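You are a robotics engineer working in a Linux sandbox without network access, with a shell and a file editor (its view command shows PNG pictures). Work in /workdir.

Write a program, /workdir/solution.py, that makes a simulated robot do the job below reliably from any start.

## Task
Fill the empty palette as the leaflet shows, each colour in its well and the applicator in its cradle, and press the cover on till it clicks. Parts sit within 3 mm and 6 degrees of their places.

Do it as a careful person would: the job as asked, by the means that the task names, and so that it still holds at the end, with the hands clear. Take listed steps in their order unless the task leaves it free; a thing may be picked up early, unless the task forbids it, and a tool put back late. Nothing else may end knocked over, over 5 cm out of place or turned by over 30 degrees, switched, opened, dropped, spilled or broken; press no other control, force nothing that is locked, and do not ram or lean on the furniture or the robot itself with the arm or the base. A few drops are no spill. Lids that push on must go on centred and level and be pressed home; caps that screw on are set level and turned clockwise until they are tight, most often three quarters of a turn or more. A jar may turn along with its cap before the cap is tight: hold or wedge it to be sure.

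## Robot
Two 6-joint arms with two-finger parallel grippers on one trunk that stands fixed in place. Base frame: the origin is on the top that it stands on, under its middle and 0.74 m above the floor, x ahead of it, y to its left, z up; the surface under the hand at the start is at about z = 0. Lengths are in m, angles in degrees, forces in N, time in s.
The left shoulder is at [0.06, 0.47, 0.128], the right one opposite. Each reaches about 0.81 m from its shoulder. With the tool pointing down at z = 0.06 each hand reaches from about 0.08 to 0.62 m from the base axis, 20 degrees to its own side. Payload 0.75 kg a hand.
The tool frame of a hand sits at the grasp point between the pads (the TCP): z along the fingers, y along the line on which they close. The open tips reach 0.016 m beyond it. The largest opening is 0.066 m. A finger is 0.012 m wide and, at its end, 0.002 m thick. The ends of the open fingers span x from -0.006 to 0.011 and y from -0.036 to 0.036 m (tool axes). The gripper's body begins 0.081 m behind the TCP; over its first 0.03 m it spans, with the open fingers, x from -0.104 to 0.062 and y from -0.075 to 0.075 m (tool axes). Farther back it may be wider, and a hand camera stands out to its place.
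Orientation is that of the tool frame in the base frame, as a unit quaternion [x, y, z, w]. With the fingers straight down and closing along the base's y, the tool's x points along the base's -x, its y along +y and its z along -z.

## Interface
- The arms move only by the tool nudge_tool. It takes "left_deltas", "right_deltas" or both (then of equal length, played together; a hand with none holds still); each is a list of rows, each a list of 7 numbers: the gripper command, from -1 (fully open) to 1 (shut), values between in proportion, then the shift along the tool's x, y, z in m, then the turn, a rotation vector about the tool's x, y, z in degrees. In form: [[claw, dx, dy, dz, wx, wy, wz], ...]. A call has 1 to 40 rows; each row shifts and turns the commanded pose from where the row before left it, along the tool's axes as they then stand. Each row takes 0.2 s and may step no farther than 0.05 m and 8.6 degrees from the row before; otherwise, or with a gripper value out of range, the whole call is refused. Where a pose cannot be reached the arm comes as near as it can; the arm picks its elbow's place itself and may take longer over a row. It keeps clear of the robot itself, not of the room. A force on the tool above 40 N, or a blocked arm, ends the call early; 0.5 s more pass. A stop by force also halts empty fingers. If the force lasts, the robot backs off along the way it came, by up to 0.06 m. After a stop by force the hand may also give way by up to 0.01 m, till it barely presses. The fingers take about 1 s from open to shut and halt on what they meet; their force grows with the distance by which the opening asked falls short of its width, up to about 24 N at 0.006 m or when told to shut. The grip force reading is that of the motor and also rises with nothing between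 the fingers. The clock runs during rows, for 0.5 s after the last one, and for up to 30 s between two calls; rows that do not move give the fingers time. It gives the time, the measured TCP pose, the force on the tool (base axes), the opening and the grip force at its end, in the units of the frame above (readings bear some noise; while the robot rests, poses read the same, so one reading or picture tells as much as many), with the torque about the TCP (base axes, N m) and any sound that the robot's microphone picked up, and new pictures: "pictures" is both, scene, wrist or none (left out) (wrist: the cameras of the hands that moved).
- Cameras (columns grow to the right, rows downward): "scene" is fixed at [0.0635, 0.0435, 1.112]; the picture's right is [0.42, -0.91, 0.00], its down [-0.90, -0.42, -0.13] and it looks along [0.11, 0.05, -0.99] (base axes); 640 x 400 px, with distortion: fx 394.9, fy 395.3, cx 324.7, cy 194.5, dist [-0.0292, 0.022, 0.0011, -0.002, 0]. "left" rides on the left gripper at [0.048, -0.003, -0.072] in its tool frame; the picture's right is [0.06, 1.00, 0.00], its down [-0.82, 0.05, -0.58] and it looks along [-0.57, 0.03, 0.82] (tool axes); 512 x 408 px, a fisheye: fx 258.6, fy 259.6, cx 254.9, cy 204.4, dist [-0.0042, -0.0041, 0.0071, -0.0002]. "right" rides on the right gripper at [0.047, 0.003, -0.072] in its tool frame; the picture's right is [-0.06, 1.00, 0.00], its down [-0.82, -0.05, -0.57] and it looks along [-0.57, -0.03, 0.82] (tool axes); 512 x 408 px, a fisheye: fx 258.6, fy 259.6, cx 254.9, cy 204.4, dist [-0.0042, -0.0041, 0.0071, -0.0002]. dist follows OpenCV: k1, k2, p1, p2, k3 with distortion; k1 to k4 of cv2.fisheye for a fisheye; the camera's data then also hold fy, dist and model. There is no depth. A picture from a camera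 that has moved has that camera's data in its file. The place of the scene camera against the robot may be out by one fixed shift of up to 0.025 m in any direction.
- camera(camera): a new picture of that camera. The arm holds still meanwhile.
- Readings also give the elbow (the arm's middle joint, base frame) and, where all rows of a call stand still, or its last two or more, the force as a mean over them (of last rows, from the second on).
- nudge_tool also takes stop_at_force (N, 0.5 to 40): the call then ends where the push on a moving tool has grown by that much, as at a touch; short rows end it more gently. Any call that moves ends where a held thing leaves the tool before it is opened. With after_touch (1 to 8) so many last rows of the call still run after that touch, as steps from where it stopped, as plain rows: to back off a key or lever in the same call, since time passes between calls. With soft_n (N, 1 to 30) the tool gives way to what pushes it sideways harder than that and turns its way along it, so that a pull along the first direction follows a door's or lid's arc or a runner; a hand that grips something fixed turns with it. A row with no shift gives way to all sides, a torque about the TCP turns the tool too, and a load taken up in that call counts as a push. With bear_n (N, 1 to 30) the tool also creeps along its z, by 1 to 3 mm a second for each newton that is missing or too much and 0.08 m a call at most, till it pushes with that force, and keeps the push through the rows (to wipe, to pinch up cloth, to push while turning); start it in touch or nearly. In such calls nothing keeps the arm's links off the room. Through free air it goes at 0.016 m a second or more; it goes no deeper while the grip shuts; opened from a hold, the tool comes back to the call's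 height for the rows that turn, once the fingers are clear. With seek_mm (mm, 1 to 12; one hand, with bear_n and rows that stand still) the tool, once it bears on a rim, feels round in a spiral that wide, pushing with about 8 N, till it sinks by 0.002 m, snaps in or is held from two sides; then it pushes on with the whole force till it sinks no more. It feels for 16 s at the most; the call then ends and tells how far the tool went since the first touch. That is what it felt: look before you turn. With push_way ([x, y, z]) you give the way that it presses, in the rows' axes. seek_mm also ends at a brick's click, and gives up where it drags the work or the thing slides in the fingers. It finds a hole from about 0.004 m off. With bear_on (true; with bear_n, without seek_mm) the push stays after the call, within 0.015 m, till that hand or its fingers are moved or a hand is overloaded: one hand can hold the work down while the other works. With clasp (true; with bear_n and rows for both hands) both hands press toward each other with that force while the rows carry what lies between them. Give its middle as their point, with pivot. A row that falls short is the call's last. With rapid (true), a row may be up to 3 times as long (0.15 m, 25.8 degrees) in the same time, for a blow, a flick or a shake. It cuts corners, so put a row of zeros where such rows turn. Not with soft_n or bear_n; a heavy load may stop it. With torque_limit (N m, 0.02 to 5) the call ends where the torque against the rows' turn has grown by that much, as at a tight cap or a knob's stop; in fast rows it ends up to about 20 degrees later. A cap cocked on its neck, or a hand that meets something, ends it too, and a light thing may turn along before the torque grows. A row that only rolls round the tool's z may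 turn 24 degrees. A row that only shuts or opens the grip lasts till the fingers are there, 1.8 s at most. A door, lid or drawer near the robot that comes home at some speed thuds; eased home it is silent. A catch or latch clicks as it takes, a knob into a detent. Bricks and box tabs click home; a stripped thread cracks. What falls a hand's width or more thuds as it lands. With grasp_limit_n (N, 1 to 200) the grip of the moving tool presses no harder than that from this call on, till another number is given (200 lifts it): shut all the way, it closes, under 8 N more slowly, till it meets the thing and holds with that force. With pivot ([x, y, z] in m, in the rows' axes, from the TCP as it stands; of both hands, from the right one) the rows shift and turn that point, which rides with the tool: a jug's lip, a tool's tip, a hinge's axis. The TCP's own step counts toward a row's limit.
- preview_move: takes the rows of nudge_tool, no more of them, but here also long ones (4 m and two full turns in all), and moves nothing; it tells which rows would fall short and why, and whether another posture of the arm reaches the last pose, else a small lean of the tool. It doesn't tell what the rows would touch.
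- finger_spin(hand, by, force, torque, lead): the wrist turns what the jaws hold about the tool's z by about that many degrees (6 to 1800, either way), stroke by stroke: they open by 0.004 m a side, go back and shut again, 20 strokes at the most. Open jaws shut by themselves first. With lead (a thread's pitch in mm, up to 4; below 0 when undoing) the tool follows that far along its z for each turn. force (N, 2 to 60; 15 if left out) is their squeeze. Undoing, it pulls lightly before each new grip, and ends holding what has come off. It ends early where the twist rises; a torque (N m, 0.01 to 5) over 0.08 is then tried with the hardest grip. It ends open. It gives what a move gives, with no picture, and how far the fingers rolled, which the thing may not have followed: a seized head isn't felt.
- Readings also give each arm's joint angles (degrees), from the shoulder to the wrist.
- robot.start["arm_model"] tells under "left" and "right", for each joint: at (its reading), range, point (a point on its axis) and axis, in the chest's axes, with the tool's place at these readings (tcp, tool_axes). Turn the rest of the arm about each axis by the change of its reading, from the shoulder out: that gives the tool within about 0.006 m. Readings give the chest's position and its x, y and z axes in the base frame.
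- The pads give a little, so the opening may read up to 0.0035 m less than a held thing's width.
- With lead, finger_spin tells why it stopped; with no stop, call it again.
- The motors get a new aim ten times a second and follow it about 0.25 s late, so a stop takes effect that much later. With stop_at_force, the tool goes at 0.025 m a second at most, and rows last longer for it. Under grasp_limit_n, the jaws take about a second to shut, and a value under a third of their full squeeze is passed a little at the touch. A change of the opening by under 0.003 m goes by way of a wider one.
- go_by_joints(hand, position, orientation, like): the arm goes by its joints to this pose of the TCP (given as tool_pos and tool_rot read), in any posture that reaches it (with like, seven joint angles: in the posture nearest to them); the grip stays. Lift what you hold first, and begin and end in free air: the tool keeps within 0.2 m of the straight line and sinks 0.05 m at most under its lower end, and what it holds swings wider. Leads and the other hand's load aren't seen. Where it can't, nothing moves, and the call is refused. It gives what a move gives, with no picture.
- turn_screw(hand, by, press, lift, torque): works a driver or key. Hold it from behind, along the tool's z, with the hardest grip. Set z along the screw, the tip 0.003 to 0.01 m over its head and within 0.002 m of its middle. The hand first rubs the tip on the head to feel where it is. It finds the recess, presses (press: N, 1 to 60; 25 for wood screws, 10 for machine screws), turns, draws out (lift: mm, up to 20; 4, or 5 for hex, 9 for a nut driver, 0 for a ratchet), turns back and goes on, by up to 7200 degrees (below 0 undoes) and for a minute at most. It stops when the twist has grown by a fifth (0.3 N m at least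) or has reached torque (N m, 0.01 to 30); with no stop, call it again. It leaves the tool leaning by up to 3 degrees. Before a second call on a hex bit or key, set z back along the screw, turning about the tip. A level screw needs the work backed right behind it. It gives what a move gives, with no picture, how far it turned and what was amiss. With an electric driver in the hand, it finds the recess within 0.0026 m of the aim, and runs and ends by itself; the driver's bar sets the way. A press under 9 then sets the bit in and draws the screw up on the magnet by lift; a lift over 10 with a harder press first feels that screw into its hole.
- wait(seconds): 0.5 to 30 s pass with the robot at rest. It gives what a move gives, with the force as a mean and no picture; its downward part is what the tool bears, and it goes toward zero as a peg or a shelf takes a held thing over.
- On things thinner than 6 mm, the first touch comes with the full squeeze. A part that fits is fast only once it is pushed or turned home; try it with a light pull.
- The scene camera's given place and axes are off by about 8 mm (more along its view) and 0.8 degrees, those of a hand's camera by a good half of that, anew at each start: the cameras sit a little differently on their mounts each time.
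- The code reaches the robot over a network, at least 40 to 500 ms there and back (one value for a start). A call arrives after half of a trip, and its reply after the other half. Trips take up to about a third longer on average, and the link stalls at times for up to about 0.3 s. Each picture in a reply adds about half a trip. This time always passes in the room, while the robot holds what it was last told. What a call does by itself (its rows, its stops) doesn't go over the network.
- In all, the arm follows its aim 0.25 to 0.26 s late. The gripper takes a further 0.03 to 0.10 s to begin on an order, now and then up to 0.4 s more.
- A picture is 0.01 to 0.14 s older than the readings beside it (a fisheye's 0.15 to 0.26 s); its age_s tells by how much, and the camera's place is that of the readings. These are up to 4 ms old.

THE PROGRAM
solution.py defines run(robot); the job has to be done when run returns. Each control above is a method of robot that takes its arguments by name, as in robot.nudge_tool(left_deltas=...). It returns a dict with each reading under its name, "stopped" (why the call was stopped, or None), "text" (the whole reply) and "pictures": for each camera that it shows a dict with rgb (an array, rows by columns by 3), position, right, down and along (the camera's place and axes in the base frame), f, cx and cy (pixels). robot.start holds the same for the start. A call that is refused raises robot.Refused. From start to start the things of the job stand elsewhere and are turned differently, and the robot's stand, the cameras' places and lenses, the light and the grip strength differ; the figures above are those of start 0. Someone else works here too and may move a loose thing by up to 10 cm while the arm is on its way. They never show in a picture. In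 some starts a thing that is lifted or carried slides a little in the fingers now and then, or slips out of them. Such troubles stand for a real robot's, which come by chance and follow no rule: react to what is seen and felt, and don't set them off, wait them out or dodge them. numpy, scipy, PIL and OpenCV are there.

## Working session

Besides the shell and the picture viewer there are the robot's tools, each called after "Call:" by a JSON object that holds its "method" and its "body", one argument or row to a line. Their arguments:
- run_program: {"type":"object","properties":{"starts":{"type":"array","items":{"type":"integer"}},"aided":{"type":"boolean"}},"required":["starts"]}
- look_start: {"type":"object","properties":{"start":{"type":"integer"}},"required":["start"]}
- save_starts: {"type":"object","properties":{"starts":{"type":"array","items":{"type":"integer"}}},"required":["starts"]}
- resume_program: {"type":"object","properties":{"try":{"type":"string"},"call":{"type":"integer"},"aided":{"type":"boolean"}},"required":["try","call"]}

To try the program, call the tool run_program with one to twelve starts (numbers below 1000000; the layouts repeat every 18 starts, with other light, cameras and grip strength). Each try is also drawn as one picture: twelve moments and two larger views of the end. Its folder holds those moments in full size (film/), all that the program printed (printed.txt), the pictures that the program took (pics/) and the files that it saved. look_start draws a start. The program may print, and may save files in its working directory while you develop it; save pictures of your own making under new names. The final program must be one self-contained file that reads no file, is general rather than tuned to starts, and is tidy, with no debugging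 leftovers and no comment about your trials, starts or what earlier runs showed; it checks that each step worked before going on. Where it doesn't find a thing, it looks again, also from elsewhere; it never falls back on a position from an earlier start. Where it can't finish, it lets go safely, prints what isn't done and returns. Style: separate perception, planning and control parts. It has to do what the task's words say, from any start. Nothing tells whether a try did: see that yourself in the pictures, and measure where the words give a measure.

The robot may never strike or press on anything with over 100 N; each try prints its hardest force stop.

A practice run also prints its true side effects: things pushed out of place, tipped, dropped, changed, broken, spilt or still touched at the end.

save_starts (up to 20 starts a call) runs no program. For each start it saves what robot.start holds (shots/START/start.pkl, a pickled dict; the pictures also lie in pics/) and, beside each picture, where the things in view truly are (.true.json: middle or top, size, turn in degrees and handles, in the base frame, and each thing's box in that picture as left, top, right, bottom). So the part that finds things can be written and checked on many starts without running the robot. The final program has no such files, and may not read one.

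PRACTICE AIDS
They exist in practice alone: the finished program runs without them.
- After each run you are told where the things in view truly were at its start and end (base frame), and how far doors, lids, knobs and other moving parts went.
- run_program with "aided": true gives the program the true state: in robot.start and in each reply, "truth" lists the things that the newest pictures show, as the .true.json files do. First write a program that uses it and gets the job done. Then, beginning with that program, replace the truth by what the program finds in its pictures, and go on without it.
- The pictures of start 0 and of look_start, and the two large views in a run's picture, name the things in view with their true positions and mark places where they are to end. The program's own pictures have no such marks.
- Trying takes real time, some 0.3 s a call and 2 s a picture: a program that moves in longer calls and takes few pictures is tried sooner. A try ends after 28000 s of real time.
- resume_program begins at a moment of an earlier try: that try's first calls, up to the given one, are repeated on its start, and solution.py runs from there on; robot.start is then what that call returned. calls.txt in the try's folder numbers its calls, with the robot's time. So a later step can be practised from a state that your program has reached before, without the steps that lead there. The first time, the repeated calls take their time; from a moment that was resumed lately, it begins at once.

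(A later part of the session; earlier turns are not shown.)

```bash
cd /workdir; cat src/d_plan.py src/c_model.py
```

```text
# ----------------------------------------------------------------------------------------------
# Planning
# ----------------------------------------------------------------------------------------------

TILTS, TIPPING_TILTS = (-20, -10, 0, 10, 20, 30), (-35, -30, -20, -10, 0, 10, 20, 30, 40, 45, 50)
# The leans (degrees) at which a pan comes to rest, and how far from each it may safely be let go.
RESTING_LEANS = ((0, 35), (90, 12), (180, 35))
EASY_REACH, LONGEST_REACH = 0.585, 0.594
JOINT_MARGINS = np.radians([[10, 10], [10, 3], [20, 10], [60, 60], [110, 4], [12, 12]]) * [1, -1]
# Points on the gripper's body and on its camera, and on the fingers, in the hand's frame.
BODY = np.vstack([*(rectangle((0.083, 0.075), 0.025) + [-0.0245, 0, z] for z in (-0.081, -0.14)),
                  [(0.062, y, -0.06) for y in (-0.02, 0.02)]])
FINGERS = np.array([(x, y, TIP_Z) for x in (-0.006, 0.006) for y in (-0.035, 0, 0.035)])
WELL_RIMS = WELLS[:, None] + PAN_RADIUS * ring(8) + 0.015 * UP

# Where the hands look at the table from, and where they wait: x, y, yaw and tilt in degrees.
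SURVEY = {
    "right": [(0.36, -0.10, 30, -5), (0.32, -0.20, 50, -20), (0.20, -0.20, 90, -20),
              (0.24, -0.28, 80, -20), (0.24, -0.24, 20, -20)],
    "left": [(0.40, 0.42, -40, -20), (0.40, 0.28, 0, -20), (0.36, 0.28, -60, -20), (0.16, 0.20, -40, -20),
             (0.32, 0.20, -50, -20), (0.36, 0.16, -80, -10), (0.32, 0.06, -40, -5)]}
REST = {"right": (0.30, -0.40, 0, 0), "left": (0.30, 0.40, 0, 0)}


def hand_pose(tip, yaw, tilt=0.0):
    """The hand's pose with its fingertips at tip, pointing down and by tilt towards the heading yaw."""
    rotation = (flat(0, 0, yaw) @ twist([0, 0, 0, 0, np.pi - tilt, 0]))[:3, :3]
    return rigid(rotation, tip - TIP_Z * rotation[:, 2])


def high_pose(x, y, yaw, tilt):
    return hand_pose(np.array([x, y, 0.22]), *np.radians([yaw, tilt]))


def joint_path(calibration, side, origin, goals, step=0.04):
    """Joint readings that lead the hand through the goals, evenly in height, easing into each."""
    path, start = [], calibration.hand(side, origin)
    for goal in goals:
        end = calibration.joints(side, goal)
        count = int(max(norm(gap(goal, start)[:3]) / step, np.abs(end - origin).max() / np.radians(7.5))) + 1
        easing = [0.5, 0.22, 0.07] if count > 1 else [0.3]
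        for share in np.r_[np.arange(1, count), count - np.array(easing)] / count:
            joints = origin + share * (end - origin)
            pose = calibration.hand(side, joints)
            pose[2, 3] = start[2, 3] + share * (goal[2, 3] - start[2, 3])
            path.append(calibration.joints(side, pose, joints))
        path.append(end)
        origin, start = end, goal
    return path


@dataclass(frozen=True)
class Grip:
    """Which hand holds a part, and how: see Part for depth and turn."""
    side: str
    tilt: int
    depth: float
    turn: float

    def hand(self, pose):
        tilt = np.radians(self.tilt)
        tip = carry(pose, self.depth * UP) + TIP_HALF_WIDTH * abs(np.sin(tilt)) * UP
        return hand_pose(tip, heading(pose[:3, 0]) + self.turn, tilt)


@dataclass
class Move:
    """A part's way to its seat, turned there by spin, or to a spot where it is taken anew."""
    cost: float
    grip: Grip
    spin: float
    spot: np.ndarray = None


@dataclass
class Stance:
    """A pose of a hand at a part, and how awkward it is."""
    planner: "Planner"
    side: str
    hand: np.ndarray
    cost: float
    roll: float = 0.0

    @cached_property
    def in_reach(self):
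        return all(self.planner.in_reach(self.side, shifted(self.hand, z * UP)) for z in (0, 0.06))


class Planner:
    """Chooses hands, grips, routes and places to look from."""

    def __init__(self, table):
        self.table, self.calibration = table, table.calibration
        self.failed_hands = []

    def in_reach(self, side, hand):
        chain = self.calibration.chains[side]
        if norm(chain.wrist(hand)) > LONGEST_REACH + 0.02:
            return False
        joints = self.calibration.joints(side, hand)
        low, high = (chain.limits + JOINT_MARGINS).T
        met = np.abs(gap(hand, self.calibration.hand(side, joints))).max() < 1e-4
        return met and np.all((low < joints) & (joints < high))

    def has_room(self, side, hand, room, reach=EASY_REACH):
        """Whether the hand keeps this far from the tall things with its arm not overstretched."""
        return (norm(self.calibration.chains[side].wrist(hand)) < reach
                and self.table.room(carry(hand, np.vstack([BODY, FINGERS]))) > room)

    def stance(self, side, hand, part, opening, edges, field):
        """Rate a pose in which the fingers open or close around a part; wells should show in field."""
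        wrist = self.calibration.chains[side].wrist(hand)
        room = self.table.room(carry(hand, BODY)) if norm(wrist) < LONGEST_REACH else 0.0
        if room < 0.004:
            return Stance(self, side, hand, np.inf)
        x, y, z = np.abs(carry(inv(hand), edges) - TIP_Z * UP).T
        tips = hand[2, 3] + TIP_Z * hand[2, 2] - TIP_HALF_WIDTH * abs(hand[2, 0])
        finger_room = np.max([x - TIP_HALF_WIDTH - 0.4 * z, y - opening / 2 - 0.002 - 0.35 * z,
                              part.width / 2 - y, 2.5 * (tips - edges[:, 2])], 0).min(initial=1.0)
        yaw = heading(-hand[:3, 0])
        roll = wrap(yaw - heading(wrist))
        cost = (0.3 * abs(roll) + 2.5 * max(0, (norm(wrist) - 0.54) / 0.05) ** 2
                + 5 * max(0, 1 - finger_room / 0.006) ** 2 + 8 * max(0, 1 - room / 0.03) ** 2)
        for failed in self.failed_hands:
            if norm(failed[:2, 3] - hand[:2, 3]) < 0.015:
                cost += 5 * max(0, 1 - abs(wrap(yaw - heading(failed[:3, 0]), np.pi)) / 0.8)
        if field is not None:
            rims = carry(inv(shifted(hand, 0.012 * UP)) @ self.table.palette, WELL_RIMS)
            shares = field.shows(field.pixels(rims)).mean(1)
            cost += 0.25 * max(0, 5 - shares.sum()) ** 2 + 1.5 * max(0, 3 - np.sum(shares > 0.6))
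        return Stance(self, side, hand, cost, roll)

    def stances(self, part, pose, grip, opening, field=None):
        """Stances at a part all round, by the hand's turn against it."""
        edges = self.table.low_edges(but=pose[:3, 3])
        edges = edges[norm(edges - pose[:3, 3], axis=1) < 0.06]
        turns = ALL_ROUND if part.turns is ALL_ROUND else part.spins
        return [self.stance(grip.side, Grip(grip.side, grip.tilt, grip.depth, turn).hand(pose),
                            part, opening, edges, field) for turn in turns]

    def transfer(self, part, source, target, held, at_hand, seating):
        """The best move straight from source, or from the grip held, to target; or None."""
        fields = {side: self.calibration.field_of_view(side, part.width) for side in SIDES if seating}
        grips = [held] if held else [Grip(*style, 0.0) for style in product(SIDES, TILTS, part.depths)]
        options = []
        for grip in grips:
            places = self.stances(part, target, grip, part.openings[1], fields.get(grip.side))
            if all(place.cost == np.inf for place in places):
                continue
            picks = [None] if held else self.stances(part, source, grip, part.openings[0])
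            extra = 1.0 * (grip.side != at_hand) + 2.0 * (grip.depth != part.depths[0]) + 6.0 * (grip.tilt > 20)
            extra += 0.12 * abs(grip.tilt - part.tilt) if seating else 0.03 * abs(grip.tilt)
            for (pick, turn), spin in product(zip(picks, [held.turn] if held else part.turns), part.spins):
                place = places[round((turn + spin) / (2 * np.pi) * len(places)) % len(places)]
                stances = [place] if held else [pick, place]
                cost = extra + sum(stance.cost for stance in stances) + 0.25 * abs(stances[0].roll - place.roll)
                options.append((cost, grip, turn, spin, stances))
        for cost, grip, turn, spin, stances in sorted(options, key=lambda option: option[0]):
            if cost < np.inf and all(stance.in_reach for stance in stances):
                return Move(cost, Grip(grip.side, grip.tilt, grip.depth, turn), spin)
        return None

    def free_spots(self, part, near):
        """Poses at which the part could lie with room around it, those handy for both arms first."""
        table, radius = self.table, max(part.half)
        points = np.array(list(product(np.arange(0.12, 0.52, 0.02), np.arange(-0.42, 0.42, 0.02), [0.0])))
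        free = norm(points[:, None, :2] - table.low_edges(but=near)[::2, :2], axis=2).min(1) > radius + 0.025
        for pose in (table.palette, table.cover):
            if pose is not None:
                free &= beyond(pose, PALETTE_HALF, points) > radius + 0.03
        reaches = [norm((points - chain.shoulder)[:, :2], axis=1) for chain in self.calibration.chains.values()]
        order = np.argsort(np.maximum(np.max(reaches, 0), 0.53) + 0.1 * norm(points - near, axis=1))
        spots = []
        for point in points[order[free[order]]]:
            if table.room([point]) > radius + 0.06 and all(norm(point - other) > 0.035 for other in spots):
                spots.append(point)
        return [part.resting(flat(*spot[:2], 0)) for spot in spots]

    def relay(self, part, source, held, at_hand):
        """The best move to a spot from which another move leads to the seat, or None."""
        seat, best = self.table.palette @ part.place, None
        for spot in self.free_spots(part, source[:3, 3])[:12]:
            first = self.transfer(part, source, spot, held, at_hand, seating=False)
            second = first and self.transfer(part, spot, seat, None, None, seating=True)
            if second and (best is None or first.cost + second.cost < best.cost):
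                best = Move(first.cost + second.cost, first.grip, first.spin, spot)
                if best.cost < 7:
                    break
        return best

    def move(self, part, source, held, at_hand):
        """The next move that brings a part towards its seat, or None."""
        direct = self.transfer(part, source, self.table.palette @ part.place, held, at_hand, seating=True)
        if direct and direct.cost < 7:
            return direct
        relay = self.relay(part, source, held, at_hand)
        return relay if relay and (direct is None or relay.cost + 1.5 < direct.cost) else direct

    def tipped(self, stray, side, poses, tilt, turns):
        """The grips, with their stances, in which a hand has this tilt at a fallen pan; the best first."""
        options = []
        for pose in poses:
            edges = self.table.low_edges(but=stray.middle)
            for turn in turns:
                grip = Grip(side, tilt, stray.depth, turn)
                stance = self.stance(side, grip.hand(pose), stray, stray.openings[0], edges, None)
                if stance.cost < np.inf and self.table.headroom(carry(stance.hand, BODY), edges[::3]) > 0.012:
                    options.append((stance.cost, grip, stance))
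        return ((grip, stance) for _, grip, stance in sorted(options, key=lambda option: option[0]) if stance.in_reach)

    def righting(self, stray, at_hand):
        """The best move that sets a fallen pan down upright, or at least nearer to that; or None.

        The hand tips it over by taking it at one tilt and letting go of it at another.
        """
        spots, moves = self.free_spots(stray, stray.middle)[:6], []
        for side in SIDES:
            picks = [pick for tilt in TIPPING_TILTS
                     for pick in islice(self.tipped(stray, side, [stray.pose()], tilt, stray.turns), 2)]
            places = [place for tilt in TIPPING_TILTS
                      for place in islice(self.tipped(stray, side, spots, tilt, ALL_ROUND[::2]), bool(picks))]
            for (grip, pick), (last_grip, place) in product(picks, places):
                motion = place.hand @ inv(pick.hand)
                axis, spot = motion[:3, :3] @ stray.axis, motion @ stray.pose()
                spot[2, 3] = self.table.floor(spot[:3, 3]) + resting_height(axis)
                lean = np.degrees(np.arccos(np.clip(axis[2], -1, 1)))
                outcome = min(rest / 9 + ((lean - rest) / play) ** 4 for rest, play in RESTING_LEANS)
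                extra = 1.0 * (side != at_hand) + ((grip.tilt + 10) / 35) ** 2 + (last_grip.tilt / 45) ** 2
                moves.append(Move(pick.cost + place.cost + outcome + extra, grip, 0.0, spot))
        return min(moves, key=lambda move: move.cost, default=None)

    def route(self, side, joints, goal, load):
        """Joint readings that lead to the hand pose goal clear of all things, with the points load in hand."""
        start, points = self.calibration.hand(side, joints), np.vstack([BODY, FINGERS, *load])
        shoulder = self.calibration.chains[side].shoulder

        def room(hand):
            return self.table.room(carry(hand, points))

        def raised(hand, height):
            return shifted(hand, max(0.0, height - carry(hand, points)[:, 2].min()) * UP)

        def drawn_in(hand):
            out = (hand[:3, 3] - shoulder) * [1, 1, 0]
            return shifted(hand, 0.34 * unit(out) - out)

        routes = []
        for height, early, late in product((0.04, 0.07, 0.11) if load else (0.06, 0.11), (0, 1), (0, 1)):
            first, last = raised(start, height), raised(goal, height)
            stops = [start, first, *[drawn_in(first)] * early, *[drawn_in(last)] * late, last]
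            stops = [stop for before, stop in zip(stops, stops[1:])
                     if min(np.abs(gap(stop, other)).max() for other in (before, goal)) > 0.003]
            path = joint_path(self.calibration, side, joints, [*stops, goal])
            routes.append((min(room(self.calibration.hand(side, step)) for step in path), path))
            if routes[-1][0] > min(0.02, room(start), room(goal)) - 0.003:
                return path
        return max(routes, key=lambda route: route[0])[1]

    def survey(self, side, repeat):
        """Poses that show a side of the table; each repeat looks from a little elsewhere."""
        return [high_pose(x - 0.015 * min(repeat, 2), y, yaw + 12 * np.sin(2 * repeat), tilt)
                for x, y, yaw, tilt in SURVEY[side]]

    def lookouts(self, side, point, ways):
        """Poses that show a point; ways gives for each the height and the heading against the arm's."""
        out = (point - self.calibration.chains[side].shoulder) * [1, 1, 0]
        for height, turn in ways:
            for back in np.arange(0.02, 0.2, 0.02):
                tip = point * [1, 1, 0] - back * unit(out) + height * UP
                hand = hand_pose(tip, heading(out) + np.radians(turn))
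                if self.has_room(side, hand, 0.03) and self.in_reach(side, hand):
                    yield hand
                    break

    def stepped_back(self, side, hand, height):
        """A pose above and, as far as there is room, behind hand: it shows the same spot at a slant."""
        behind = unit(hand[:3, 0] * [1, 1, 0])
        for back in (0.09, 0.07, 0.05, 0.03):
            pose = shifted(hand, back * behind + height * UP)
            if self.has_room(side, pose, 0.012, LONGEST_REACH) and self.in_reach(side, pose):
                return pose
        return shifted(hand, height * UP)

    def inspections(self, side, hand, point):
        """Up to three poses, turned much like hand, that show a point at a slant from different sides."""
        yaw, options = heading(-hand[:3, 0]), []
        for turn, bearing in product(np.radians(np.arange(-90, 91, 15)), np.radians([0, -75, 75])):
            eye = carry(flat(*point[:2], yaw + turn + bearing), (-0.11, 0, 0))
            pose = hand_pose(carry(flat(*eye[:2], yaw + turn), (0.045, 0, point[2] + 0.03)), yaw + turn)
            if self.has_room(side, pose, 0.015):
                options.append((0.02 * abs(turn) + 0.01 * abs(bearing), eye, pose))
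        eyes = []
        while options and len(eyes) < 3:
            merits = [min((norm(eye - other) for other in eyes), default=0) - cost for cost, eye, _ in options]
            _, eye, pose = options.pop(np.argmax(merits))
            if self.in_reach(side, pose):
                eyes.append(eye)
                yield pose

    def close_ups(self, side, point):
        """Poses that show a point from above and from several sides."""
        above = list(self.lookouts(side, point, [(0.08, 0)]))
        return above + [pose for hand in above for pose in self.inspections(side, hand, point)]

    def reading_poses(self):
        """Poses of the right hand that show the leaflet's drawing of the palette."""
        leaflet = self.table.leaflet
        for back, aside, tilt in ((0.06, 0, 42), (0.07, -0.04, 42), (0.08, 0.04, 45), (0.10, -0.02, 50)):
            tip = carry(leaflet, (-back, aside - DRAWING_MIDDLE[0], 0.14))
            hand = hand_pose(tip, heading(leaflet[:3, 0]), np.radians(tilt))
            if self.in_reach("right", hand):
                yield hand

    def nearer_side(self, point):
        return min(SIDES, key=lambda side: norm(point - self.calibration.chains[side].shoulder))

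# ----------------------------------------------------------------------------------------------
# Perception: where the hands truly are
# ----------------------------------------------------------------------------------------------

SIDES = ("right", "left")
TURNING_JOINTS = [0, 1, 3, 4, 5, 6]


def read_tool(reply, side):
    return rigid(Rotation.from_quat(reply[f"{side}_tool_rot"]).as_matrix(), reply[f"{side}_tool_pos"])


class Chain:
    """An arm's kinematics, from the model that the robot gives of itself."""

    def __init__(self, start, side):
        model = start["arm_model"][side]
        chest = rigid(np.transpose(start["chest axes"]), start["chest position"])
        self.zero = np.radians(model["at"])[TURNING_JOINTS]
        self.limits = np.radians(model["range"])[TURNING_JOINTS]
        self.points = carry(chest, model["point"])[TURNING_JOINTS]
        self.axes = unit(np.array(model["axis"])[TURNING_JOINTS] @ chest[:3, :3].T)
        self.tool = chest @ rigid(np.transpose(model["tool_axes"]), model["tcp"])
        self.shoulder = self.points[1]
        self.wrist_length = norm(self.points[4] - self.tool[:3, 3])

    def links(self, joints):
        """The tool's pose, and the axes of the joints with a point on each."""
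        pose, axes, points = np.eye(4), [], []
        for axis, point, angle in zip(self.axes, self.points, joints - self.zero):
            axes.append(pose[:3, :3] @ axis)
            points.append(carry(pose, point))
            turn = twist([0, 0, 0, *(axis * angle)])
            turn[:3, 3] = point - turn[:3, :3] @ point
            pose = pose @ turn
        return pose @ self.tool, np.array(axes), np.array(points)

    def forward(self, joints):
        return self.links(joints)[0]

    def slopes(self, joints):
        pose, axes, points = self.links(joints)
        return pose, np.hstack([np.cross(axes, pose[:3, 3] - points), axes]).T

    def wrist(self, tool):
        """The way from the shoulder to the wrist."""
        return tool[:3, 3] - self.wrist_length * tool[:3, 2] - self.shoulder

    def posture(self, tool):
        """Rough joint angles, elbow up, for a tool that points down."""
        outward, sense = heading(self.wrist(tool)), self.axes[0, 2]
        roll = wrap(outward - heading(-tool[:3, 0]))
        return np.r_[sense * outward, np.radians([20, 70, 0, 90]), sense * roll]

    def inverse(self, goal, near):
        joints = np.array(near, float)
        for _ in range(25):
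            pose, slope = self.slopes(joints)
            error = gap(goal, pose)
            if np.abs(error).max() < 1e-6:
                break
            step = np.linalg.solve(slope.T @ slope + 1e-5 * np.eye(6), slope.T @ error)
            joints += step / max(1.0, np.abs(step).max() / 0.5)
            joints[2] = np.clip(joints[2], *self.limits[2])
        return joints


@dataclass
class View:
    """A hand camera's shot with the readings that go with it."""
    side: str
    shot: dict
    joints: np.ndarray
    opening: float


class Calibration:
    """A Kalman filter over the palette's pose and each arm's errors, and the cameras' traits.

    An arm's errors are an offset at each joint, a pose between tool and fingers, and a shift of
    its foot.
    """

    def __init__(self, start):
        self.chains = {side: Chain(start, side) for side in SIDES}
        self.parts = {"left": slice(3, 18), "right": slice(18, 33)}
        arm = np.r_[np.radians([1.5, 1.2, 1.2, 3.0, 2.5, 2.5]), [0.0015] * 3, np.radians([0.5] * 3),
                    0.003, 0.003, 0.001]
        self.state = np.zeros(33)
        for part in self.parts.values():
            self.state[part.start + 6] = TIP_X
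        self.covariance = np.diag(np.r_[1.0, 1.0, 1.0, arm, arm] ** 2)
        self.tuned = set()
        self.casts = dict.fromkeys(SIDES, DECK_TINT)
        self.mounts, self.first_shots = {}, start["pictures"]
        for side in SIDES:
            shot = self.first_shots[side]
            camera = rigid(np.transpose([shot["right"], shot["down"], shot["along"]]), shot["position"])
            self.mounts[side] = inv(read_tool(start, side) @ flat(TIP_X, 0, 0)) @ camera

    @property
    def palette(self):
        return flat(*self.state[:3])

    def hand(self, side, joints, state=None):
        """The fingers' true pose at these joint readings."""
        errors = (self.state if state is None else state)[self.parts[side]]
        return shifted(self.chains[side].forward(joints + errors[:6]) @ twist(errors[6:12]), errors[12:])

    def joints(self, side, hand, near=None):
        """The joint readings at which the fingers truly have this pose."""
        chain, errors = self.chains[side], self.state[self.parts[side]]
        tool = shifted(hand, -errors[12:]) @ inv(twist(errors[6:12]))
        return chain.inverse(tool, chain.posture(tool) if near is None else near + errors[:6]) - errors[:6]

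    def picture(self, view, fingers_hidden=True):
        hand = self.hand(view.side, view.joints)
        picture = Picture(view.shot, hand @ self.mounts[view.side], self.casts[view.side])
        if fingers_hidden:
            picture.hide_fingers(hand, view.opening)
        return picture

    def field_of_view(self, side, opening):
        """A picture in the hand's own frame, to tell what would show past the fingers."""
        picture = Picture(self.first_shots[side], self.mounts[side])
        picture.hide_fingers(np.eye(4), opening)
        return picture

    def take_mount(self, views):
        """Locate a camera on its hand from views with the fingers open; tells whether that worked."""
        side = views[0].side
        mount = locate_camera_on_hand([view.shot for view in views], views[0].opening, self.mounts[side])
        if mount is not None:
            self.mounts[side] = mount
        return mount is not None

    def take_cast(self, views):
        """Learn a camera's colour cast from views of the palette's deck."""
        deck = np.vstack([deck_colours(self.picture(view), self.palette) for view in views])
        if len(deck):
            unclipped = deck.max(1) <= max(245, np.percentile(deck.max(1), 20))
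            self.casts[views[0].side] = np.median(tint(deck[unclipped]), 0)[:2]

    def observe(self, view, palette, information):
        """Take in the palette's pose as a view shows it.

        Gives the pose at which that hand, staying close to where it is, will meet the palette.
        """
        in_hand = inv(self.hand(view.side, view.joints)) @ palette

        def misfit(state):
            return untwist(inv(flat(*state[:3])) @ self.hand(view.side, view.joints, state) @ in_hand)

        noise = 4 * inv(information) + np.diag(np.square([0.0006] * 3 + [0.002] * 3))
        error, slope = jacobian(misfit, self.state)
        drift = np.zeros(len(self.state))
        drift[self.parts[view.side]][:6] = np.radians(0.04)
        for slid in (0.0003, 0.003, 0.1):
            drift[:3] = slid, slid, 5 * slid
            covariance = self.covariance + np.diag(drift ** 2)
            if error @ np.linalg.solve(slope @ covariance @ slope.T + noise, error) < 22:
                break
        if slid == 0.1 or not self.tuned:
            self.state[:3] = *palette[:2, 3], heading(palette[:3, 0])
        state = self.state
        for _ in range(3):
            error, slope = jacobian(misfit, state)
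            gain = covariance @ slope.T @ inv(slope @ covariance @ slope.T + noise)
            state = self.state - gain @ (error + slope @ (self.state - state))
        self.state, self.covariance = state, covariance - gain @ slope @ covariance
        self.tuned.add(view.side)
        local = np.diag(np.square([0.002] * 3 + [0.008] * 3))
        return self.palette @ twist(local @ np.linalg.solve(local + 4 * inv(information), misfit(state)))
```

```bash
cd /workdir; cat src/b_see.py src/b_v.py src/b_u.py
```

```text
# ----------------------------------------------------------------------------------------------
# Perception: pictures and edges
# ----------------------------------------------------------------------------------------------

def sample(image, pixels):
    grid = np.asarray(pixels, np.float32)
    shape = grid.shape[:-1]
    if grid.size == 0:
        return np.zeros(shape + image.shape[2:], image.dtype)
    grid = grid.reshape(-1, shape[-1] if shape else 1, 2)
    values = cv2.remap(image, grid[..., 0], grid[..., 1], cv2.INTER_LINEAR)
    return values.reshape(shape + image.shape[2:])


class Picture:
    """A hand camera's picture, the camera's pose and a mask of what the hand leaves in view."""

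    def __init__(self, shot, pose, cast=DECK_TINT):
        self.cast = cast
        self.rgb = cv2.GaussianBlur(shot["rgb"].astype(np.float32), (0, 0), 0.5)
        self.grey = self.rgb.mean(2)
        self.pose = pose
        self.focal = np.array([shot["f"], shot["fy"]], float)
        self.middle = np.array([shot["cx"], shot["cy"]], float)
        self.lens = np.r_[np.asarray(shot["dist"], float)[3::-1], 1.0]
        self.clear = np.zeros(self.grey.shape, np.float32)
        cv2.circle(self.clear, tuple(self.middle.astype(int).tolist()), int(1.06 * shot["f"]), 1.0, -1)
        self.clear[:3] = self.clear[-3:] = self.clear[:, :3] = self.clear[:, -3:] = 0

    @property
    def eye(self):
        return self.pose[:3, 3]

    def pixels(self, points):
        local = (np.asarray(points, float) - self.eye) @ self.pose[:3, :3]
        radius = norm(local[..., :2], axis=-1, keepdims=True) + 1e-12
        angle = np.minimum(np.arctan2(radius, local[..., 2:]), 1.9)
        bent = angle * np.polyval(self.lens, angle ** 2)
        return self.middle + self.focal * local[..., :2] * bent / radius

    def rays(self, pixels):
        plane = (np.asarray(pixels, float) - self.middle) / self.focal
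        bent = norm(plane, axis=-1, keepdims=True) + 1e-12
        angle = bent
        for _ in range(4):
            angle = bent / np.polyval(self.lens, angle ** 2)
        return np.concatenate([plane / bent * np.sin(angle), np.cos(angle)], -1) @ self.pose[:3, :3].T

    def shows(self, pixels):
        return sample(self.clear, pixels) > 0.99

    def colours(self, points):
        """Colours at these points, NaN where they are out of view."""
        pixels = self.pixels(points)
        return np.where(self.shows(pixels)[..., None], sample(self.rgb, pixels), np.nan)

    def hide(self, points, margin=4, convex=True):
        outline = np.round(self.pixels(points)).astype(np.int32)
        outline = cv2.convexHull(outline) if convex else outline
        cv2.fillPoly(self.clear, [outline], 0.0)
        cv2.polylines(self.clear, [outline], True, 0.0, 2 * margin)

    def hide_fingers(self, tool, opening):
        corners = np.array(FINGER_OUTLINE) + [0, opening / 2, 0]
        outline = np.vstack([along(a, b, np.arange(8) / 8)
                             for a, b in zip(corners, np.roll(corners, -1, 0))])
        for side in (1, -1):
            self.hide(carry(tool, outline * [1, side, 1]), convex=False)

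    def chart(self, frame, half, step):
        """The x-y plane of frame seen square on: colours, where they are valid, and the points."""
        x, y = np.meshgrid(*(np.arange(-h, h + step / 2, step) for h in half))
        points = carry(frame, np.stack([x, y, 0 * x], -1))
        pixels = self.pixels(points)
        return sample(self.rgb, pixels), self.shows(pixels), points


def meet_plane(frame, eye, rays, z):
    """Where rays from eye meet the planes at height z of frame, as x and y in that frame."""
    origin = (eye - frame[:3, 3]) @ frame[:3, :3]
    ways = rays @ frame[:3, :3]
    return origin[:2] + ways[:, :2] * ((z - origin[2]) / ways[:, 2])[:, None]


def first_edges(picture, starts, ends, signal=None, share=0.3, floor=3.0):
    """The first marked edge on each line from starts to ends (pixels), and which lines have one.

    With a signal image an edge is a rise of it; without, any change of colour.
    """
    count = int(np.clip(2 * norm(ends - starts, axis=1).max(), 8, 160))
    step = (ends - starts) / count
    path = starts[:, None] + np.arange(count + 1)[None, :, None] * step[:, None]
    half = 0.6 * unit(step)[:, None]
    if signal is None:
        change = norm(sample(picture.rgb, path + half) - sample(picture.rgb, path - half), axis=2) / 1.7
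    else:
        change = sample(signal, path + half) - sample(signal, path - half)
    change = change * np.logical_and.accumulate(picture.shows(path), axis=1)
    before, here, after = change[:, :-2], change[:, 1:-1], change[:, 2:]
    least = np.maximum(share * change.max(1, keepdims=True), floor)
    peaks = (here >= before) & (here > after) & (here > least) & (after != 0)
    line, index = np.arange(len(starts)), peaks.argmax(1)
    a, b, c = before[line, index], here[line, index], after[line, index]
    place = index + 1 + np.clip(0.5 * (a - c) / np.minimum(a - 2 * b + c, -1e-6), -0.5, 0.5)
    return starts + place[:, None] * step, peaks.any(1)


def locate_camera_on_hand(shots, opening, nominal):
    """The camera's pose in the tool frame, from the outline of the fingers in its pictures."""
    picture = Picture({**shots[0], "rgb": np.max([s["rgb"] for s in shots], 0)}, nominal)
    shares = np.linspace(0, 1, 14)
    edges = [(along(a, b, shares) + [0, opening / 2, 0]) * [1, side, 1]
             for side in (1, -1) for a, b in FINGER_EDGES]
    inner = np.repeat([[0.002, side * (opening / 2 + 0.005), 0.0] for side in (1, -1)], 3 * len(shares), 0)
    points = np.vstack(edges)
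    tangents = np.vstack([np.gradient(picture.pixels(edge), axis=0) for edge in edges])
    normals = unit(tangents[:, ::-1] * [1, -1])
    normals *= np.sign(np.sum((picture.pixels(points) - picture.pixels(inner)) * normals, 1))[:, None]

    shifts = grid(0.0015, 12, 12, 12)
    pixels = picture.pixels(points[None] - shifts[:, None])
    shade = np.log(picture.grey + 10)
    contrast = sample(shade, pixels + 3 * normals) - sample(shade, pixels - 3 * normals)
    picture.pose = shifted(nominal, shifts[np.minimum(contrast, 0.8).sum(1).argmax()])

    for reach in (5, 3):
        start, pixels = picture.pose, picture.pixels(points)
        found, valid = first_edges(picture, pixels - reach * normals, pixels + reach * normals,
                                   picture.grey, share=0.8)

        def misfit(x):
            picture.pose = start @ twist(x)
            return np.sum((picture.pixels(points) - found) * normals, 1)[valid]

        _, error, _ = robust_fit(misfit, [0.01] * 3 + [0.002] * 3, (2, 1, 0.5, 0.5))
    return picture.pose if np.sum(np.abs(error) < 1) > 0.6 * len(points) else None

# ----------------------------------------------------------------------------------------------
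# Perception: a pan that has fallen and may lie any way round
# ----------------------------------------------------------------------------------------------

def resting_height(axes):
    """How high a pan's middle lies over what it stands on, for these directions of its axis."""
    return PAN_RADIUS * norm(axes[..., :2], axis=-1) + PAN_HEIGHT / 2 * np.abs(axes[..., 2])


def all_axes():
    """Directions, evenly spread, of the axis of a pan whose two faces are not told apart."""
    leans = np.radians([0, 22, 45, 67, 90])
    axes = [ring(count) * np.sin(lean) + np.cos(lean) * UP for lean, count in zip(leans, (1, 6, 11, 15, 20))]
    return np.vstack(axes)[:-10]


class Edges:
    """A picture's edges, sorted into eight directions, without those along the known outlines.

    Each pixel tells how clearly it lies on or next to an edge; it is zero where that is unknown.
    """
    ANGLES = np.radians(np.r_[0:360:18, -72:73:18, 90, 90, -90, -90])[:, None]
    LEVELS = np.r_[[0.5] * 20, [-0.5] * 9, 0.2, -0.2, 0.2, -0.2][:, None]

    def __init__(self, picture, known=()):
        self.picture = picture
        gx, gy = colour_gradients(picture.rgb)
        across = np.array([norm(gx * x + gy * y, axis=2) for x, y, _ in ring(16)[:8].astype(np.float32)])
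        clutter = cv2.GaussianBlur(across.max(0), (0, 0), 3) + 0.01
        marks = np.tanh(2 * np.maximum((across - np.roll(across, 4, 0)) / clutter - 0.6, 0))
        self.maps = np.array([cv2.GaussianBlur(cv2.dilate(mark, np.ones((3, 3))), (0, 0), 1.1) for mark in marks]) - 0.3
        explained = np.zeros(picture.grey.shape, np.uint8)
        for outline in known:
            width = 0.003 * picture.focal[0] / norm(outline[0] - picture.eye) + 3
            cv2.polylines(explained, [np.round(picture.pixels(outline)).astype(np.int32)], True, 1, int(width))
        self.maps = np.where(explained, np.minimum(self.maps, 0), self.maps) * picture.clear

    def contours(self, middle, axes):
        """Pixels on the visible edges of a pan, from that of its middle, and the edges' directions."""
        towards = unit(self.picture.eye - middle)
        axes = (axes * np.where(axes @ towards < 0, -1, 1)[:, None])[:, None]
        near = unit(towards - (axes @ towards)[..., None] * axes)
        aside, cos, sin = np.cross(axes, near), np.cos(self.ANGLES), np.sin(self.ANGLES)
        points = middle + self.LEVELS * PAN_HEIGHT * axes + 0.97 * PAN_RADIUS * (cos * near + sin * aside)
        tangents = np.where(np.abs(self.LEVELS) < 0.5, axes, cos * aside - sin * near)
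        pixels = self.picture.pixels(points)
        dx, dy = np.moveaxis(self.picture.pixels(points + 1e-4 * tangents) - pixels, -1, 0)
        return pixels - self.picture.pixels(middle), np.round(np.arctan2(dx, -dy) * 8 / np.pi).astype(int) % 8

    def rate(self, middles, axes):
        """Weighted scores for a pan at each of some nearby middles with each axis, and the weights."""
        around, pixels = middles.mean(0), self.picture.pixels(middles)
        weights = self.picture.shows(pixels)[:, None] * (0.2 / norm(around - self.picture.eye)) ** 2
        if weights.max() < 0.2:
            return np.zeros((len(middles), len(axes))), 0 * weights
        offsets, ways = self.contours(around, axes)
        x, y = np.moveaxis(np.round(pixels[:, None, None] + offsets).astype(np.int32), -1, 0)
        _, rows, columns = self.maps.shape
        return weights * self.maps[ways, y.clip(0, rows - 1), x.clip(0, columns - 1)].mean(2), weights


def best_lie(edges, middles, axes, floor):
    """The score, middle and axis of the pan, resting on or over floor, that the edges bear out best."""
    scores, weights = zip(*(view.rate(middles, axes) for view in edges))
    above = middles[:, 2:] - resting_height(axes) - floor
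    scores = sum(scores) / (sum(weights) + 0.7) - 30 * np.maximum(np.abs(above - 0.008) - 0.011, 0)
    middle, axis = np.unravel_index(scores.argmax(), scores.shape)
    return scores[middle, axis], middles[middle], axes[axis]


def fit_lie(edges, around, floor):
    """Like best_lie, from close pictures of a pan that lies near around."""
    score, middle, axis = best_lie(edges, around + grid(0.002, 6, 6, 4), all_axes(), floor)
    for step, turn in ((0.001, 0.12), (0.0005, 0.05)):
        axes = unit(carry(facing(axis), grid(turn, 2, 2) + UP))
        score, middle, axis = best_lie(edges, middle + grid(step, 3, 3, 3), axes, floor)
    return score, middle, axis


def rim_line(picture, face):
    """How clearly a thin line runs round this face of a pan, as the rim does round the powder."""
    profiles = picture.colours(carry(face, ring(24)[:, None] * np.arange(0.0112, 0.0175, 0.0003)[:, None]))
    shade = np.log(profiles.mean(2) + 25)
    inner, outer = shade[:, 4:-4] - shade[:, :-8], shade[:, 4:-4] - shade[:, 8:]
    return np.median(np.where(inner * outer > 0, np.minimum(np.abs(inner), np.abs(outer)), 0).max(1))


def face_costs(pictures, middle, axis, shade):
    """For each picture of the face to which axis points, how badly it matches powder and bare metal.

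    Turned aside, powder looks darker, and metal mirrors the table instead of the ceiling.
    """
    face, aside, costs = shifted(facing(axis), middle + PAN_HEIGHT / 2 * axis), 1 - max(axis[2], 0), []
    for picture in pictures:
        look = disc_look(picture, face) if unit(picture.eye - middle) @ axis > 0.25 else None
        if look is not None:
            powder = shade_costs(look + aside * np.array([0, 0, 0.8, -0.2]), blur=1 + 1.5 * aside)
            metal = misfit_cost(look, *np.array(METAL_LOOKS) @ [1 - aside, aside])
            costs.append((powder[list(SHADES).index(shade)], metal + 4 * np.tanh(rim_line(picture, face) / 0.05)))
    return np.reshape(costs, (-1, 2))

# ----------------------------------------------------------------------------------------------
# Perception: the table as a whole, and the leaflet
# ----------------------------------------------------------------------------------------------

class TableMap:
    """The warmth of the table top, pieced together from pictures."""
    STEP, FRAME, HALF = 0.002, flat(0.34, 0, 0, 0.006), (0.40, 0.60)

    def __init__(self, pictures):
        total, weights = 0.0, 1e-3
        for picture in pictures:
            image, valid, points = picture.chart(self.FRAME, self.HALF, self.STEP)
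            weight = valid / norm(points - picture.eye, axis=2) ** 6
            total, weights = total + weight * (tint(image)[..., 0] - picture.cast[0]), weights + weight
        self.warmth = np.where(weights > 1, total / weights, np.nan).astype(np.float32)

    @staticmethod
    def border(outside):
        return outside(2) - outside(-2)

    @staticmethod
    def band(outside):
        return 0.7 * (outside(0) - np.maximum(outside(8), outside(-8)))

    def match(self, half, yaws, outline, allowed, sides=(1, 1, 1, 1)):
        """The pose of the rectangle whose edges look most like outline, or None.

        outline rates the warmth across an edge, given as a function of the cells outside it.
        sides weighs its edges at +x, -x, +y and -y; allowed tells where its middle may be.
        """
        x, y = np.meshgrid(*[np.arange(-0.62, 0.62, self.STEP)] * 2)
        grid = np.stack([x, y, 0 * x], -1)
        reach = np.round(np.array(half) / self.STEP).astype(int)
        best, best_score = None, 0.4
        for yaw in np.radians(yaws):
            points = carry(self.FRAME @ flat(0, 0, yaw), grid)
            cells = (points[..., :2] - self.FRAME[:2, 3] + self.HALF) / self.STEP
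            turned = cv2.remap(self.warmth, cells.astype(np.float32), None, cv2.INTER_LINEAR, borderValue=np.nan)
            score = 0.0
            for weight, (axis, way) in zip(sides, ((1, 1), (1, -1), (0, 1), (0, -1))):
                rating = np.nan_to_num(outline(lambda cells: np.roll(turned, -cells * way, axis)))
                size = (1, 2 * reach[1] + 1) if axis else (2 * reach[0] + 1, 1)
                edge = cv2.blur(np.tanh(rating / 0.12), size)
                score = score + weight / sum(sides) * np.roll(edge, -way * reach[1 - axis], axis)
            score = score * allowed(points)
            place = np.unravel_index(score.argmax(), score.shape)
            if score[place] > best_score:
                best, best_score = flat(*points[place][:2], yaw), score[place]
        return best

    def pan_tray(self):
        return self.match(PAN_TRAY_HALF, np.arange(-45, 45, 2), self.border, lambda p: p[..., 1] > 0)

    def cover_tray(self):
        return self.match(COVER_TRAY_HALF, np.arange(0, 180, 3), self.border, lambda p: p[..., 1] < -0.1)

    def cover(self):
        return self.match(PALETTE_HALF - COVER_WALL / 2, np.arange(0, 180, 3), self.band, lambda p: 1)

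    def leaflet(self):
        """The leaflet's pose: the origin in the middle of its front edge, x pointing behind it."""
        depth = 0.012
        pose = self.match((depth, LEAFLET_HALF), np.arange(-20, 20.1, 1), self.border,
                          lambda p: p[..., 0] > 0.45, (0, 4, 1, 1))
        return None if pose is None else pose @ flat(-depth, 0, 0)


def read_leaflet(picture, leaflet):
    """The shade for each well, from the leaflet's drawing of the palette from above, or None."""
    step, rise = 0.0005, unit(np.array([LEAFLET_LEAN, 0, 1]))
    face = leaflet @ rigid(np.c_[[0, -1, 0], rise, np.cross([0, -1, 0], rise)])
    drawing = face @ rigid(None, DRAWING_MIDDLE)
    image, valid, points = picture.chart(drawing, (0.06, 0.05), step)
    rings = roundness(image, valid, DRAWING_SCALE * PAN_RADIUS / step)
    shifts = np.array(list(product(np.arange(-0.009, 0.009, step), repeat=2)))
    dots = DRAWING_SCALE * WELLS[:, :2] + shifts[:, None]
    scores = sample(rings, (dots + (0.06, 0.05)) / step)
    best = scores.sum(1).argmax()
    drawing = drawing @ flat(*shifts[best], 0)
    colours = picture.colours(carry(drawing, DRAWING_SCALE * (WELLS[:, None] + 0.006 * ring(8))))
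    deck = in_view(picture.colours(carry(drawing, DRAWING_SCALE * BETWEEN_WELLS)))
    if np.isnan(colours).any() or np.median(scores[best]) < 0.01:
        return None
    looks = (tint(np.median(colours, 1)) - tint(np.median(deck, 0))) * PRINT_GAIN + PRINT_OFFSET
    costs = np.array([shade_costs(np.r_[look, 0.05], blur=1.5) for look in looks])
    wells, shades = linear_sum_assignment(costs)
    return [list(SHADES)[shade] for shade in shades] if costs[wells, shades].max() < 8 else None
```

```bash
cd /workdir; cat x_tum.py mt.sh x_slog.py ed.py; cat o5.py o7.py; ls runs | tail -30
```

```text
# practice harness: tumbling drops
TRIES=4;PANS_N=int("@N@");RNG=[None];DONE=set()
def _do(self):
    self.persist(self.survey)
    shades=list(SHADES)[:12]
    order=list(range(12)) if "@SH@"=="0" else RNG[0].permutation(12)
    parts=[PanPart(self.table,w,shades[w]) for w in order][:PANS_N]
    for part in parts:
        try: self.persist(self.install,part)
        except Setback:
            print('FAILED',part.name,truth_rel(part),TRUE.get(tname(part)));SETB.append('FAILED '+part.name)
            if self.load: self.put_back()
Job.do=_do
def _tumble(s,r,part,*a):
    if part.name in DONE or not isinstance(part,PanPart): return
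    DONE.add(part.name);R=RNG[0];arm=s.arm;src=arm.hand[:3,3];pal=s.table.palette[:3,3]
    for _ in range(300):
        u=R.choice([R.uniform(0,1),R.uniform(0,.2),1.]);p=(src+(pal-src)*u+R.uniform(-.06,.06,3))*[1,1,0]+R.uniform(.055,.09)*UP
        h=hand_pose(p,heading(-arm.hand[:3,0])+R.uniform(-1,1),np.radians(s.load.grip.tilt+R.uniform(55,80)))
        if s.planner.has_room(arm.side,h,.03) and s.planner.in_reach(arm.side,h) and carry(h,BODY)[:,2].min()>.04: break
    else: print('no drop');return
    arm.follow(s.route(h));arm.set_opening(.045);arm.send([],hold=3);arm.claw=1.
    g=hand_pose((p+R.uniform(-.03,.03,3))*[1,1,0]+.09*UP,heading(-h[:3,0]))
    arm.view(s.route(g) if s.planner.in_reach(arm.side,g) else arm.path(shifted(h,.02*UP)))
    t=TRUE.get(tname(part));print('DROPPED',part.name,'at',p*1e3,t and (t['centre'],t['tilt']));SETB.append(f"DROPPED {part.name} {t and (t['centre'],t['tilt'])}")
    s.check_load()
wrapm(Job,'pick',_tumble)
_run2=run
def run(robot):
    RNG[0]=np.random.default_rng(int(abs(np.sum(robot.start['left_tool_pos'])+np.sum(robot.start['right_wrist_force']))*1e5));_run2(robot)
#!/bin/bash
# mt.sh pans shuffled
sed "s/@N@/$1/;s/@SH@/$2/" x_tum.py > /tmp/x_t.py; cat x_log.py x_slog.py /tmp/x_t.py > /tmp/x_all.py; python build.py /tmp/x_all.py

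LAST=[None]
_fl=fit_lie
def fit_lie(*a):
    r=_fl(*a);LAST[0]=r;return r
def _rec(s,r,pics,around):
    sc,m,ax=LAST[0];t=TRUE.get(tname(s));f,b=(face_costs(pics,m,w*ax,s.shade) for w in (1,-1));cs=np.vstack([f,b[:,::-1]])
    print(f'  recognise #{nlook()} n{len(pics)} {s.shade} {r} score {sc:.2f} at',m*1e3,'from',(m-around)*1e3,f'axis {np.degrees(np.arccos(ax[2])):.0f} costs {len(cs)} {len(cs) and cs.mean(0)} lean {np.degrees(np.arccos(np.clip(s.axis[2],-1,1))):.0f}','TRUE',t and ((m-t['centre'])*1e3,t['tilt']))
    note(kind='rec',n=nlook(),count=len(pics),poses=[p.pose for p in pics],around=around,shade=s.shade,truth=t,state=JOB[0].calibration.state.copy(),filled=s.table.filled,fit=LAST[0],others=s.others)
wrapm(StrayPan,'recognise',_rec)
_bl=best_lie
def best_lie(*a):
    r=_bl(*a);LAST.append(r);del LAST[1:-1];return r
wrapm(StrayPan,'refine',lambda s,r,p,pose:print(f'    stray refine {LAST[-1][0]:.2f}',(LAST[-1][1]-pose[:3,3])*1e3))
def _lp(s,r,*a):
    t=TRUE.get(tname(s));print('  likely',len(r),'rank',t and [i for i,p in enumerate(r) if distances(p,t['centre'])<.014][:1],[(p*1e3).round().astype(int).tolist() for p in r[:6]])
wrapm(StrayPan,'likely_places',_lp)
def _ri(s,m,st,side):
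    if m is None: print('  righting None');return
    h=m.spot@inv(st.pose())@m.grip.hand(st.pose());ax=(m.spot@inv(st.pose()))[:3,:3]@st.axis
    print(f'  righting {m.grip.side} tilt {m.grip.tilt} -> {np.degrees(np.arccos(-h[2,2])):.0f} lean {np.degrees(np.arccos(st.axis[2])):.0f} -> {np.degrees(np.arccos(np.clip(ax[2],-1,1))):.0f} d{m.grip.depth*1e3:.1f} c{m.cost:.1f} spot',m.spot[:3,3]*1e3)
wrapm(Planner,'righting',_ri)
def sub(f,a,b,n=1):
    f=f if '/' in f or f.startswith('x_') else 'src/'+f
    s=open(f).read();assert s.count(a)>=1,(f,a);open(f,'w').write(s.replace(a,b) if n==0 else s.replace(a,b,n))
def between(f,a,b,new):
    f=f if '/' in f or f.startswith('x_') else 'src/'+f
    s=open(f).read();i=s.index(a);j=s.index(b,i+1) if b else len(s);open(f,'w').write(s[:i]+new+s[j:])
from vl import *
class Cal: pass
def cases(run):
    L=load(run);lk=[e for e in L if e['kind']=='look'];recs=[e for e in L if e['kind']=='rec'];out=[]
    c=Cal();c.palette=flat(*lk[15]['state'][:3]);t=Table(c);t.take_survey([picof(e) for e in lk[:16]])
    i=16
    while i<len(lk):
        tag=lk[i]['tag'];n=0
        if tag.startswith('find_stray'):
            while i+n<len(lk) and lk[i+n]['tag'].startswith('find_stray'): n+=1
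            mode='near'
        elif tag.startswith('survey') and 'find_stray' in tag: n=16;mode='all'
        if not n: i+=1;continue
        r=[e for e in recs if e['n']<i][-1];tr=[x for e in lk[:i+n] for x in e['truth'] or [] if x['name'].startswith(r['shade'])][-1]
        out.append(dict(run=run,n=i,mode=mode,looks=lk[i:i+n],close=lk[i-r['count']:i] if mode=='near' else [],shade=r['shade'],t=tr,others=r['others'],around=r['around'],trays=t.trays,cover=t.cover,leaflet=t.leaflet));i+=n
    return out
if __name__=='__main__':
    C=[c for run in sys.argv[2:] for c in cases(run) if not(run=='026_start12' and c['n']>100)]
    pickle.dump(C,open(sys.argv[1],'wb'))
    for c in C: print(c['run'],c['n'],c['mode'],c['shade'],c['t']['centre'],c['t']['tilt'],len(c['looks']))
from o1 import *
C=pickle.load(open('rank.pkl','rb'))
class Cal: pass
def table_of(c):
    e=c['looks'][-1];k=Cal();k.palette=flat(*e['state'][:3]);t=Table(k);t.contents=['x' if f else None for f in e['filled']]
    t.trays,t.cover,t.leaflet=c['trays'],c['cover'],c['leaflet'];return t
def odd(p,warm=0.0):
    small=cv2.resize(p.rgb,None,fx=.25,fy=.25,interpolation=cv2.INTER_AREA).astype(np.uint8)
    back=cv2.resize(cv2.medianBlur(small,23),p.grey.shape[::-1])
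    d=tint(p.rgb)-tint(back.astype(np.float32))
    m=np.maximum(-d[...,0],0)*np.clip(1+d[...,2]/.6,0,1)+warm*np.maximum(abs(d[...,1])-.05,0)
    return cv2.GaussianBlur(np.tanh(m/.12).astype(np.float32)*p.clear,(0,0),2.5)
if __name__=='__main__':
  ims=[]
  for c in C:
    t=table_of(c);P=[picof(e) for e in c['looks']];m=np.array(c['t']['centre'])
    pts=(c['around']*[1,1,0]+grid(.003,45,45) if c['mode']=='near' else grid(.003,100,180)+[.33,0,0])
    best=np.zeros(len(pts));O=[odd(p) for p in P]
    for z in (.012,.02,.028,.036):
        q=pts+z*UP;s=w=0
        for p,o in zip(P,O):
            px=p.pixels(q).reshape(-1,1,2);px=np.concatenate([px,np.zeros(((-len(px))%1000,1,2))]).reshape(-1,1000,2)
            ww=p.shows(px).ravel()[:len(q)]*(0.2/norm(q-p.eye,axis=1))**2;ww*=ww>.2;s=s+ww*sample(o,px).ravel()[:len(q)];w=w+ww
        best=np.maximum(best,s/(w+.7))
    best*=distances(pts,c['others'])>.022
    pl=[]
    for i in np.argsort(-best)[:6000]:
        if distances(pts[i],[x for _,x in pl])>.02 and t.room([pts[i]])>.006: pl.append((best[i],pts[i]))
        if len(pl)>30: break
    r=[i for i,(s,x) in enumerate(pl) if distances(x,m)<.016][:1]
    print(c['run'][-7:],c['n'],c['mode'],c['shade'],c['t']['tilt'],'rank',r,r and f'{pl[r[0]][0]:.2f}',[(f'{s:.2f}',(x[:2]*1e3).round().astype(int).tolist()) for s,x in pl[:3]])
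020_start17
021_start101
021_start102
021_start103
021_start104
022_start115
022_start116
022_start117
022_start118
023_start200
023_start201
023_start202
023_start203
023_start204
023_start205
023_start206
023_start207
023_start208
023_start209
023_start210
023_start211
024_start202
024_start207
024_start208
024_start209
025_start3
025_start8
026_start12
026_start16
026_start3
```

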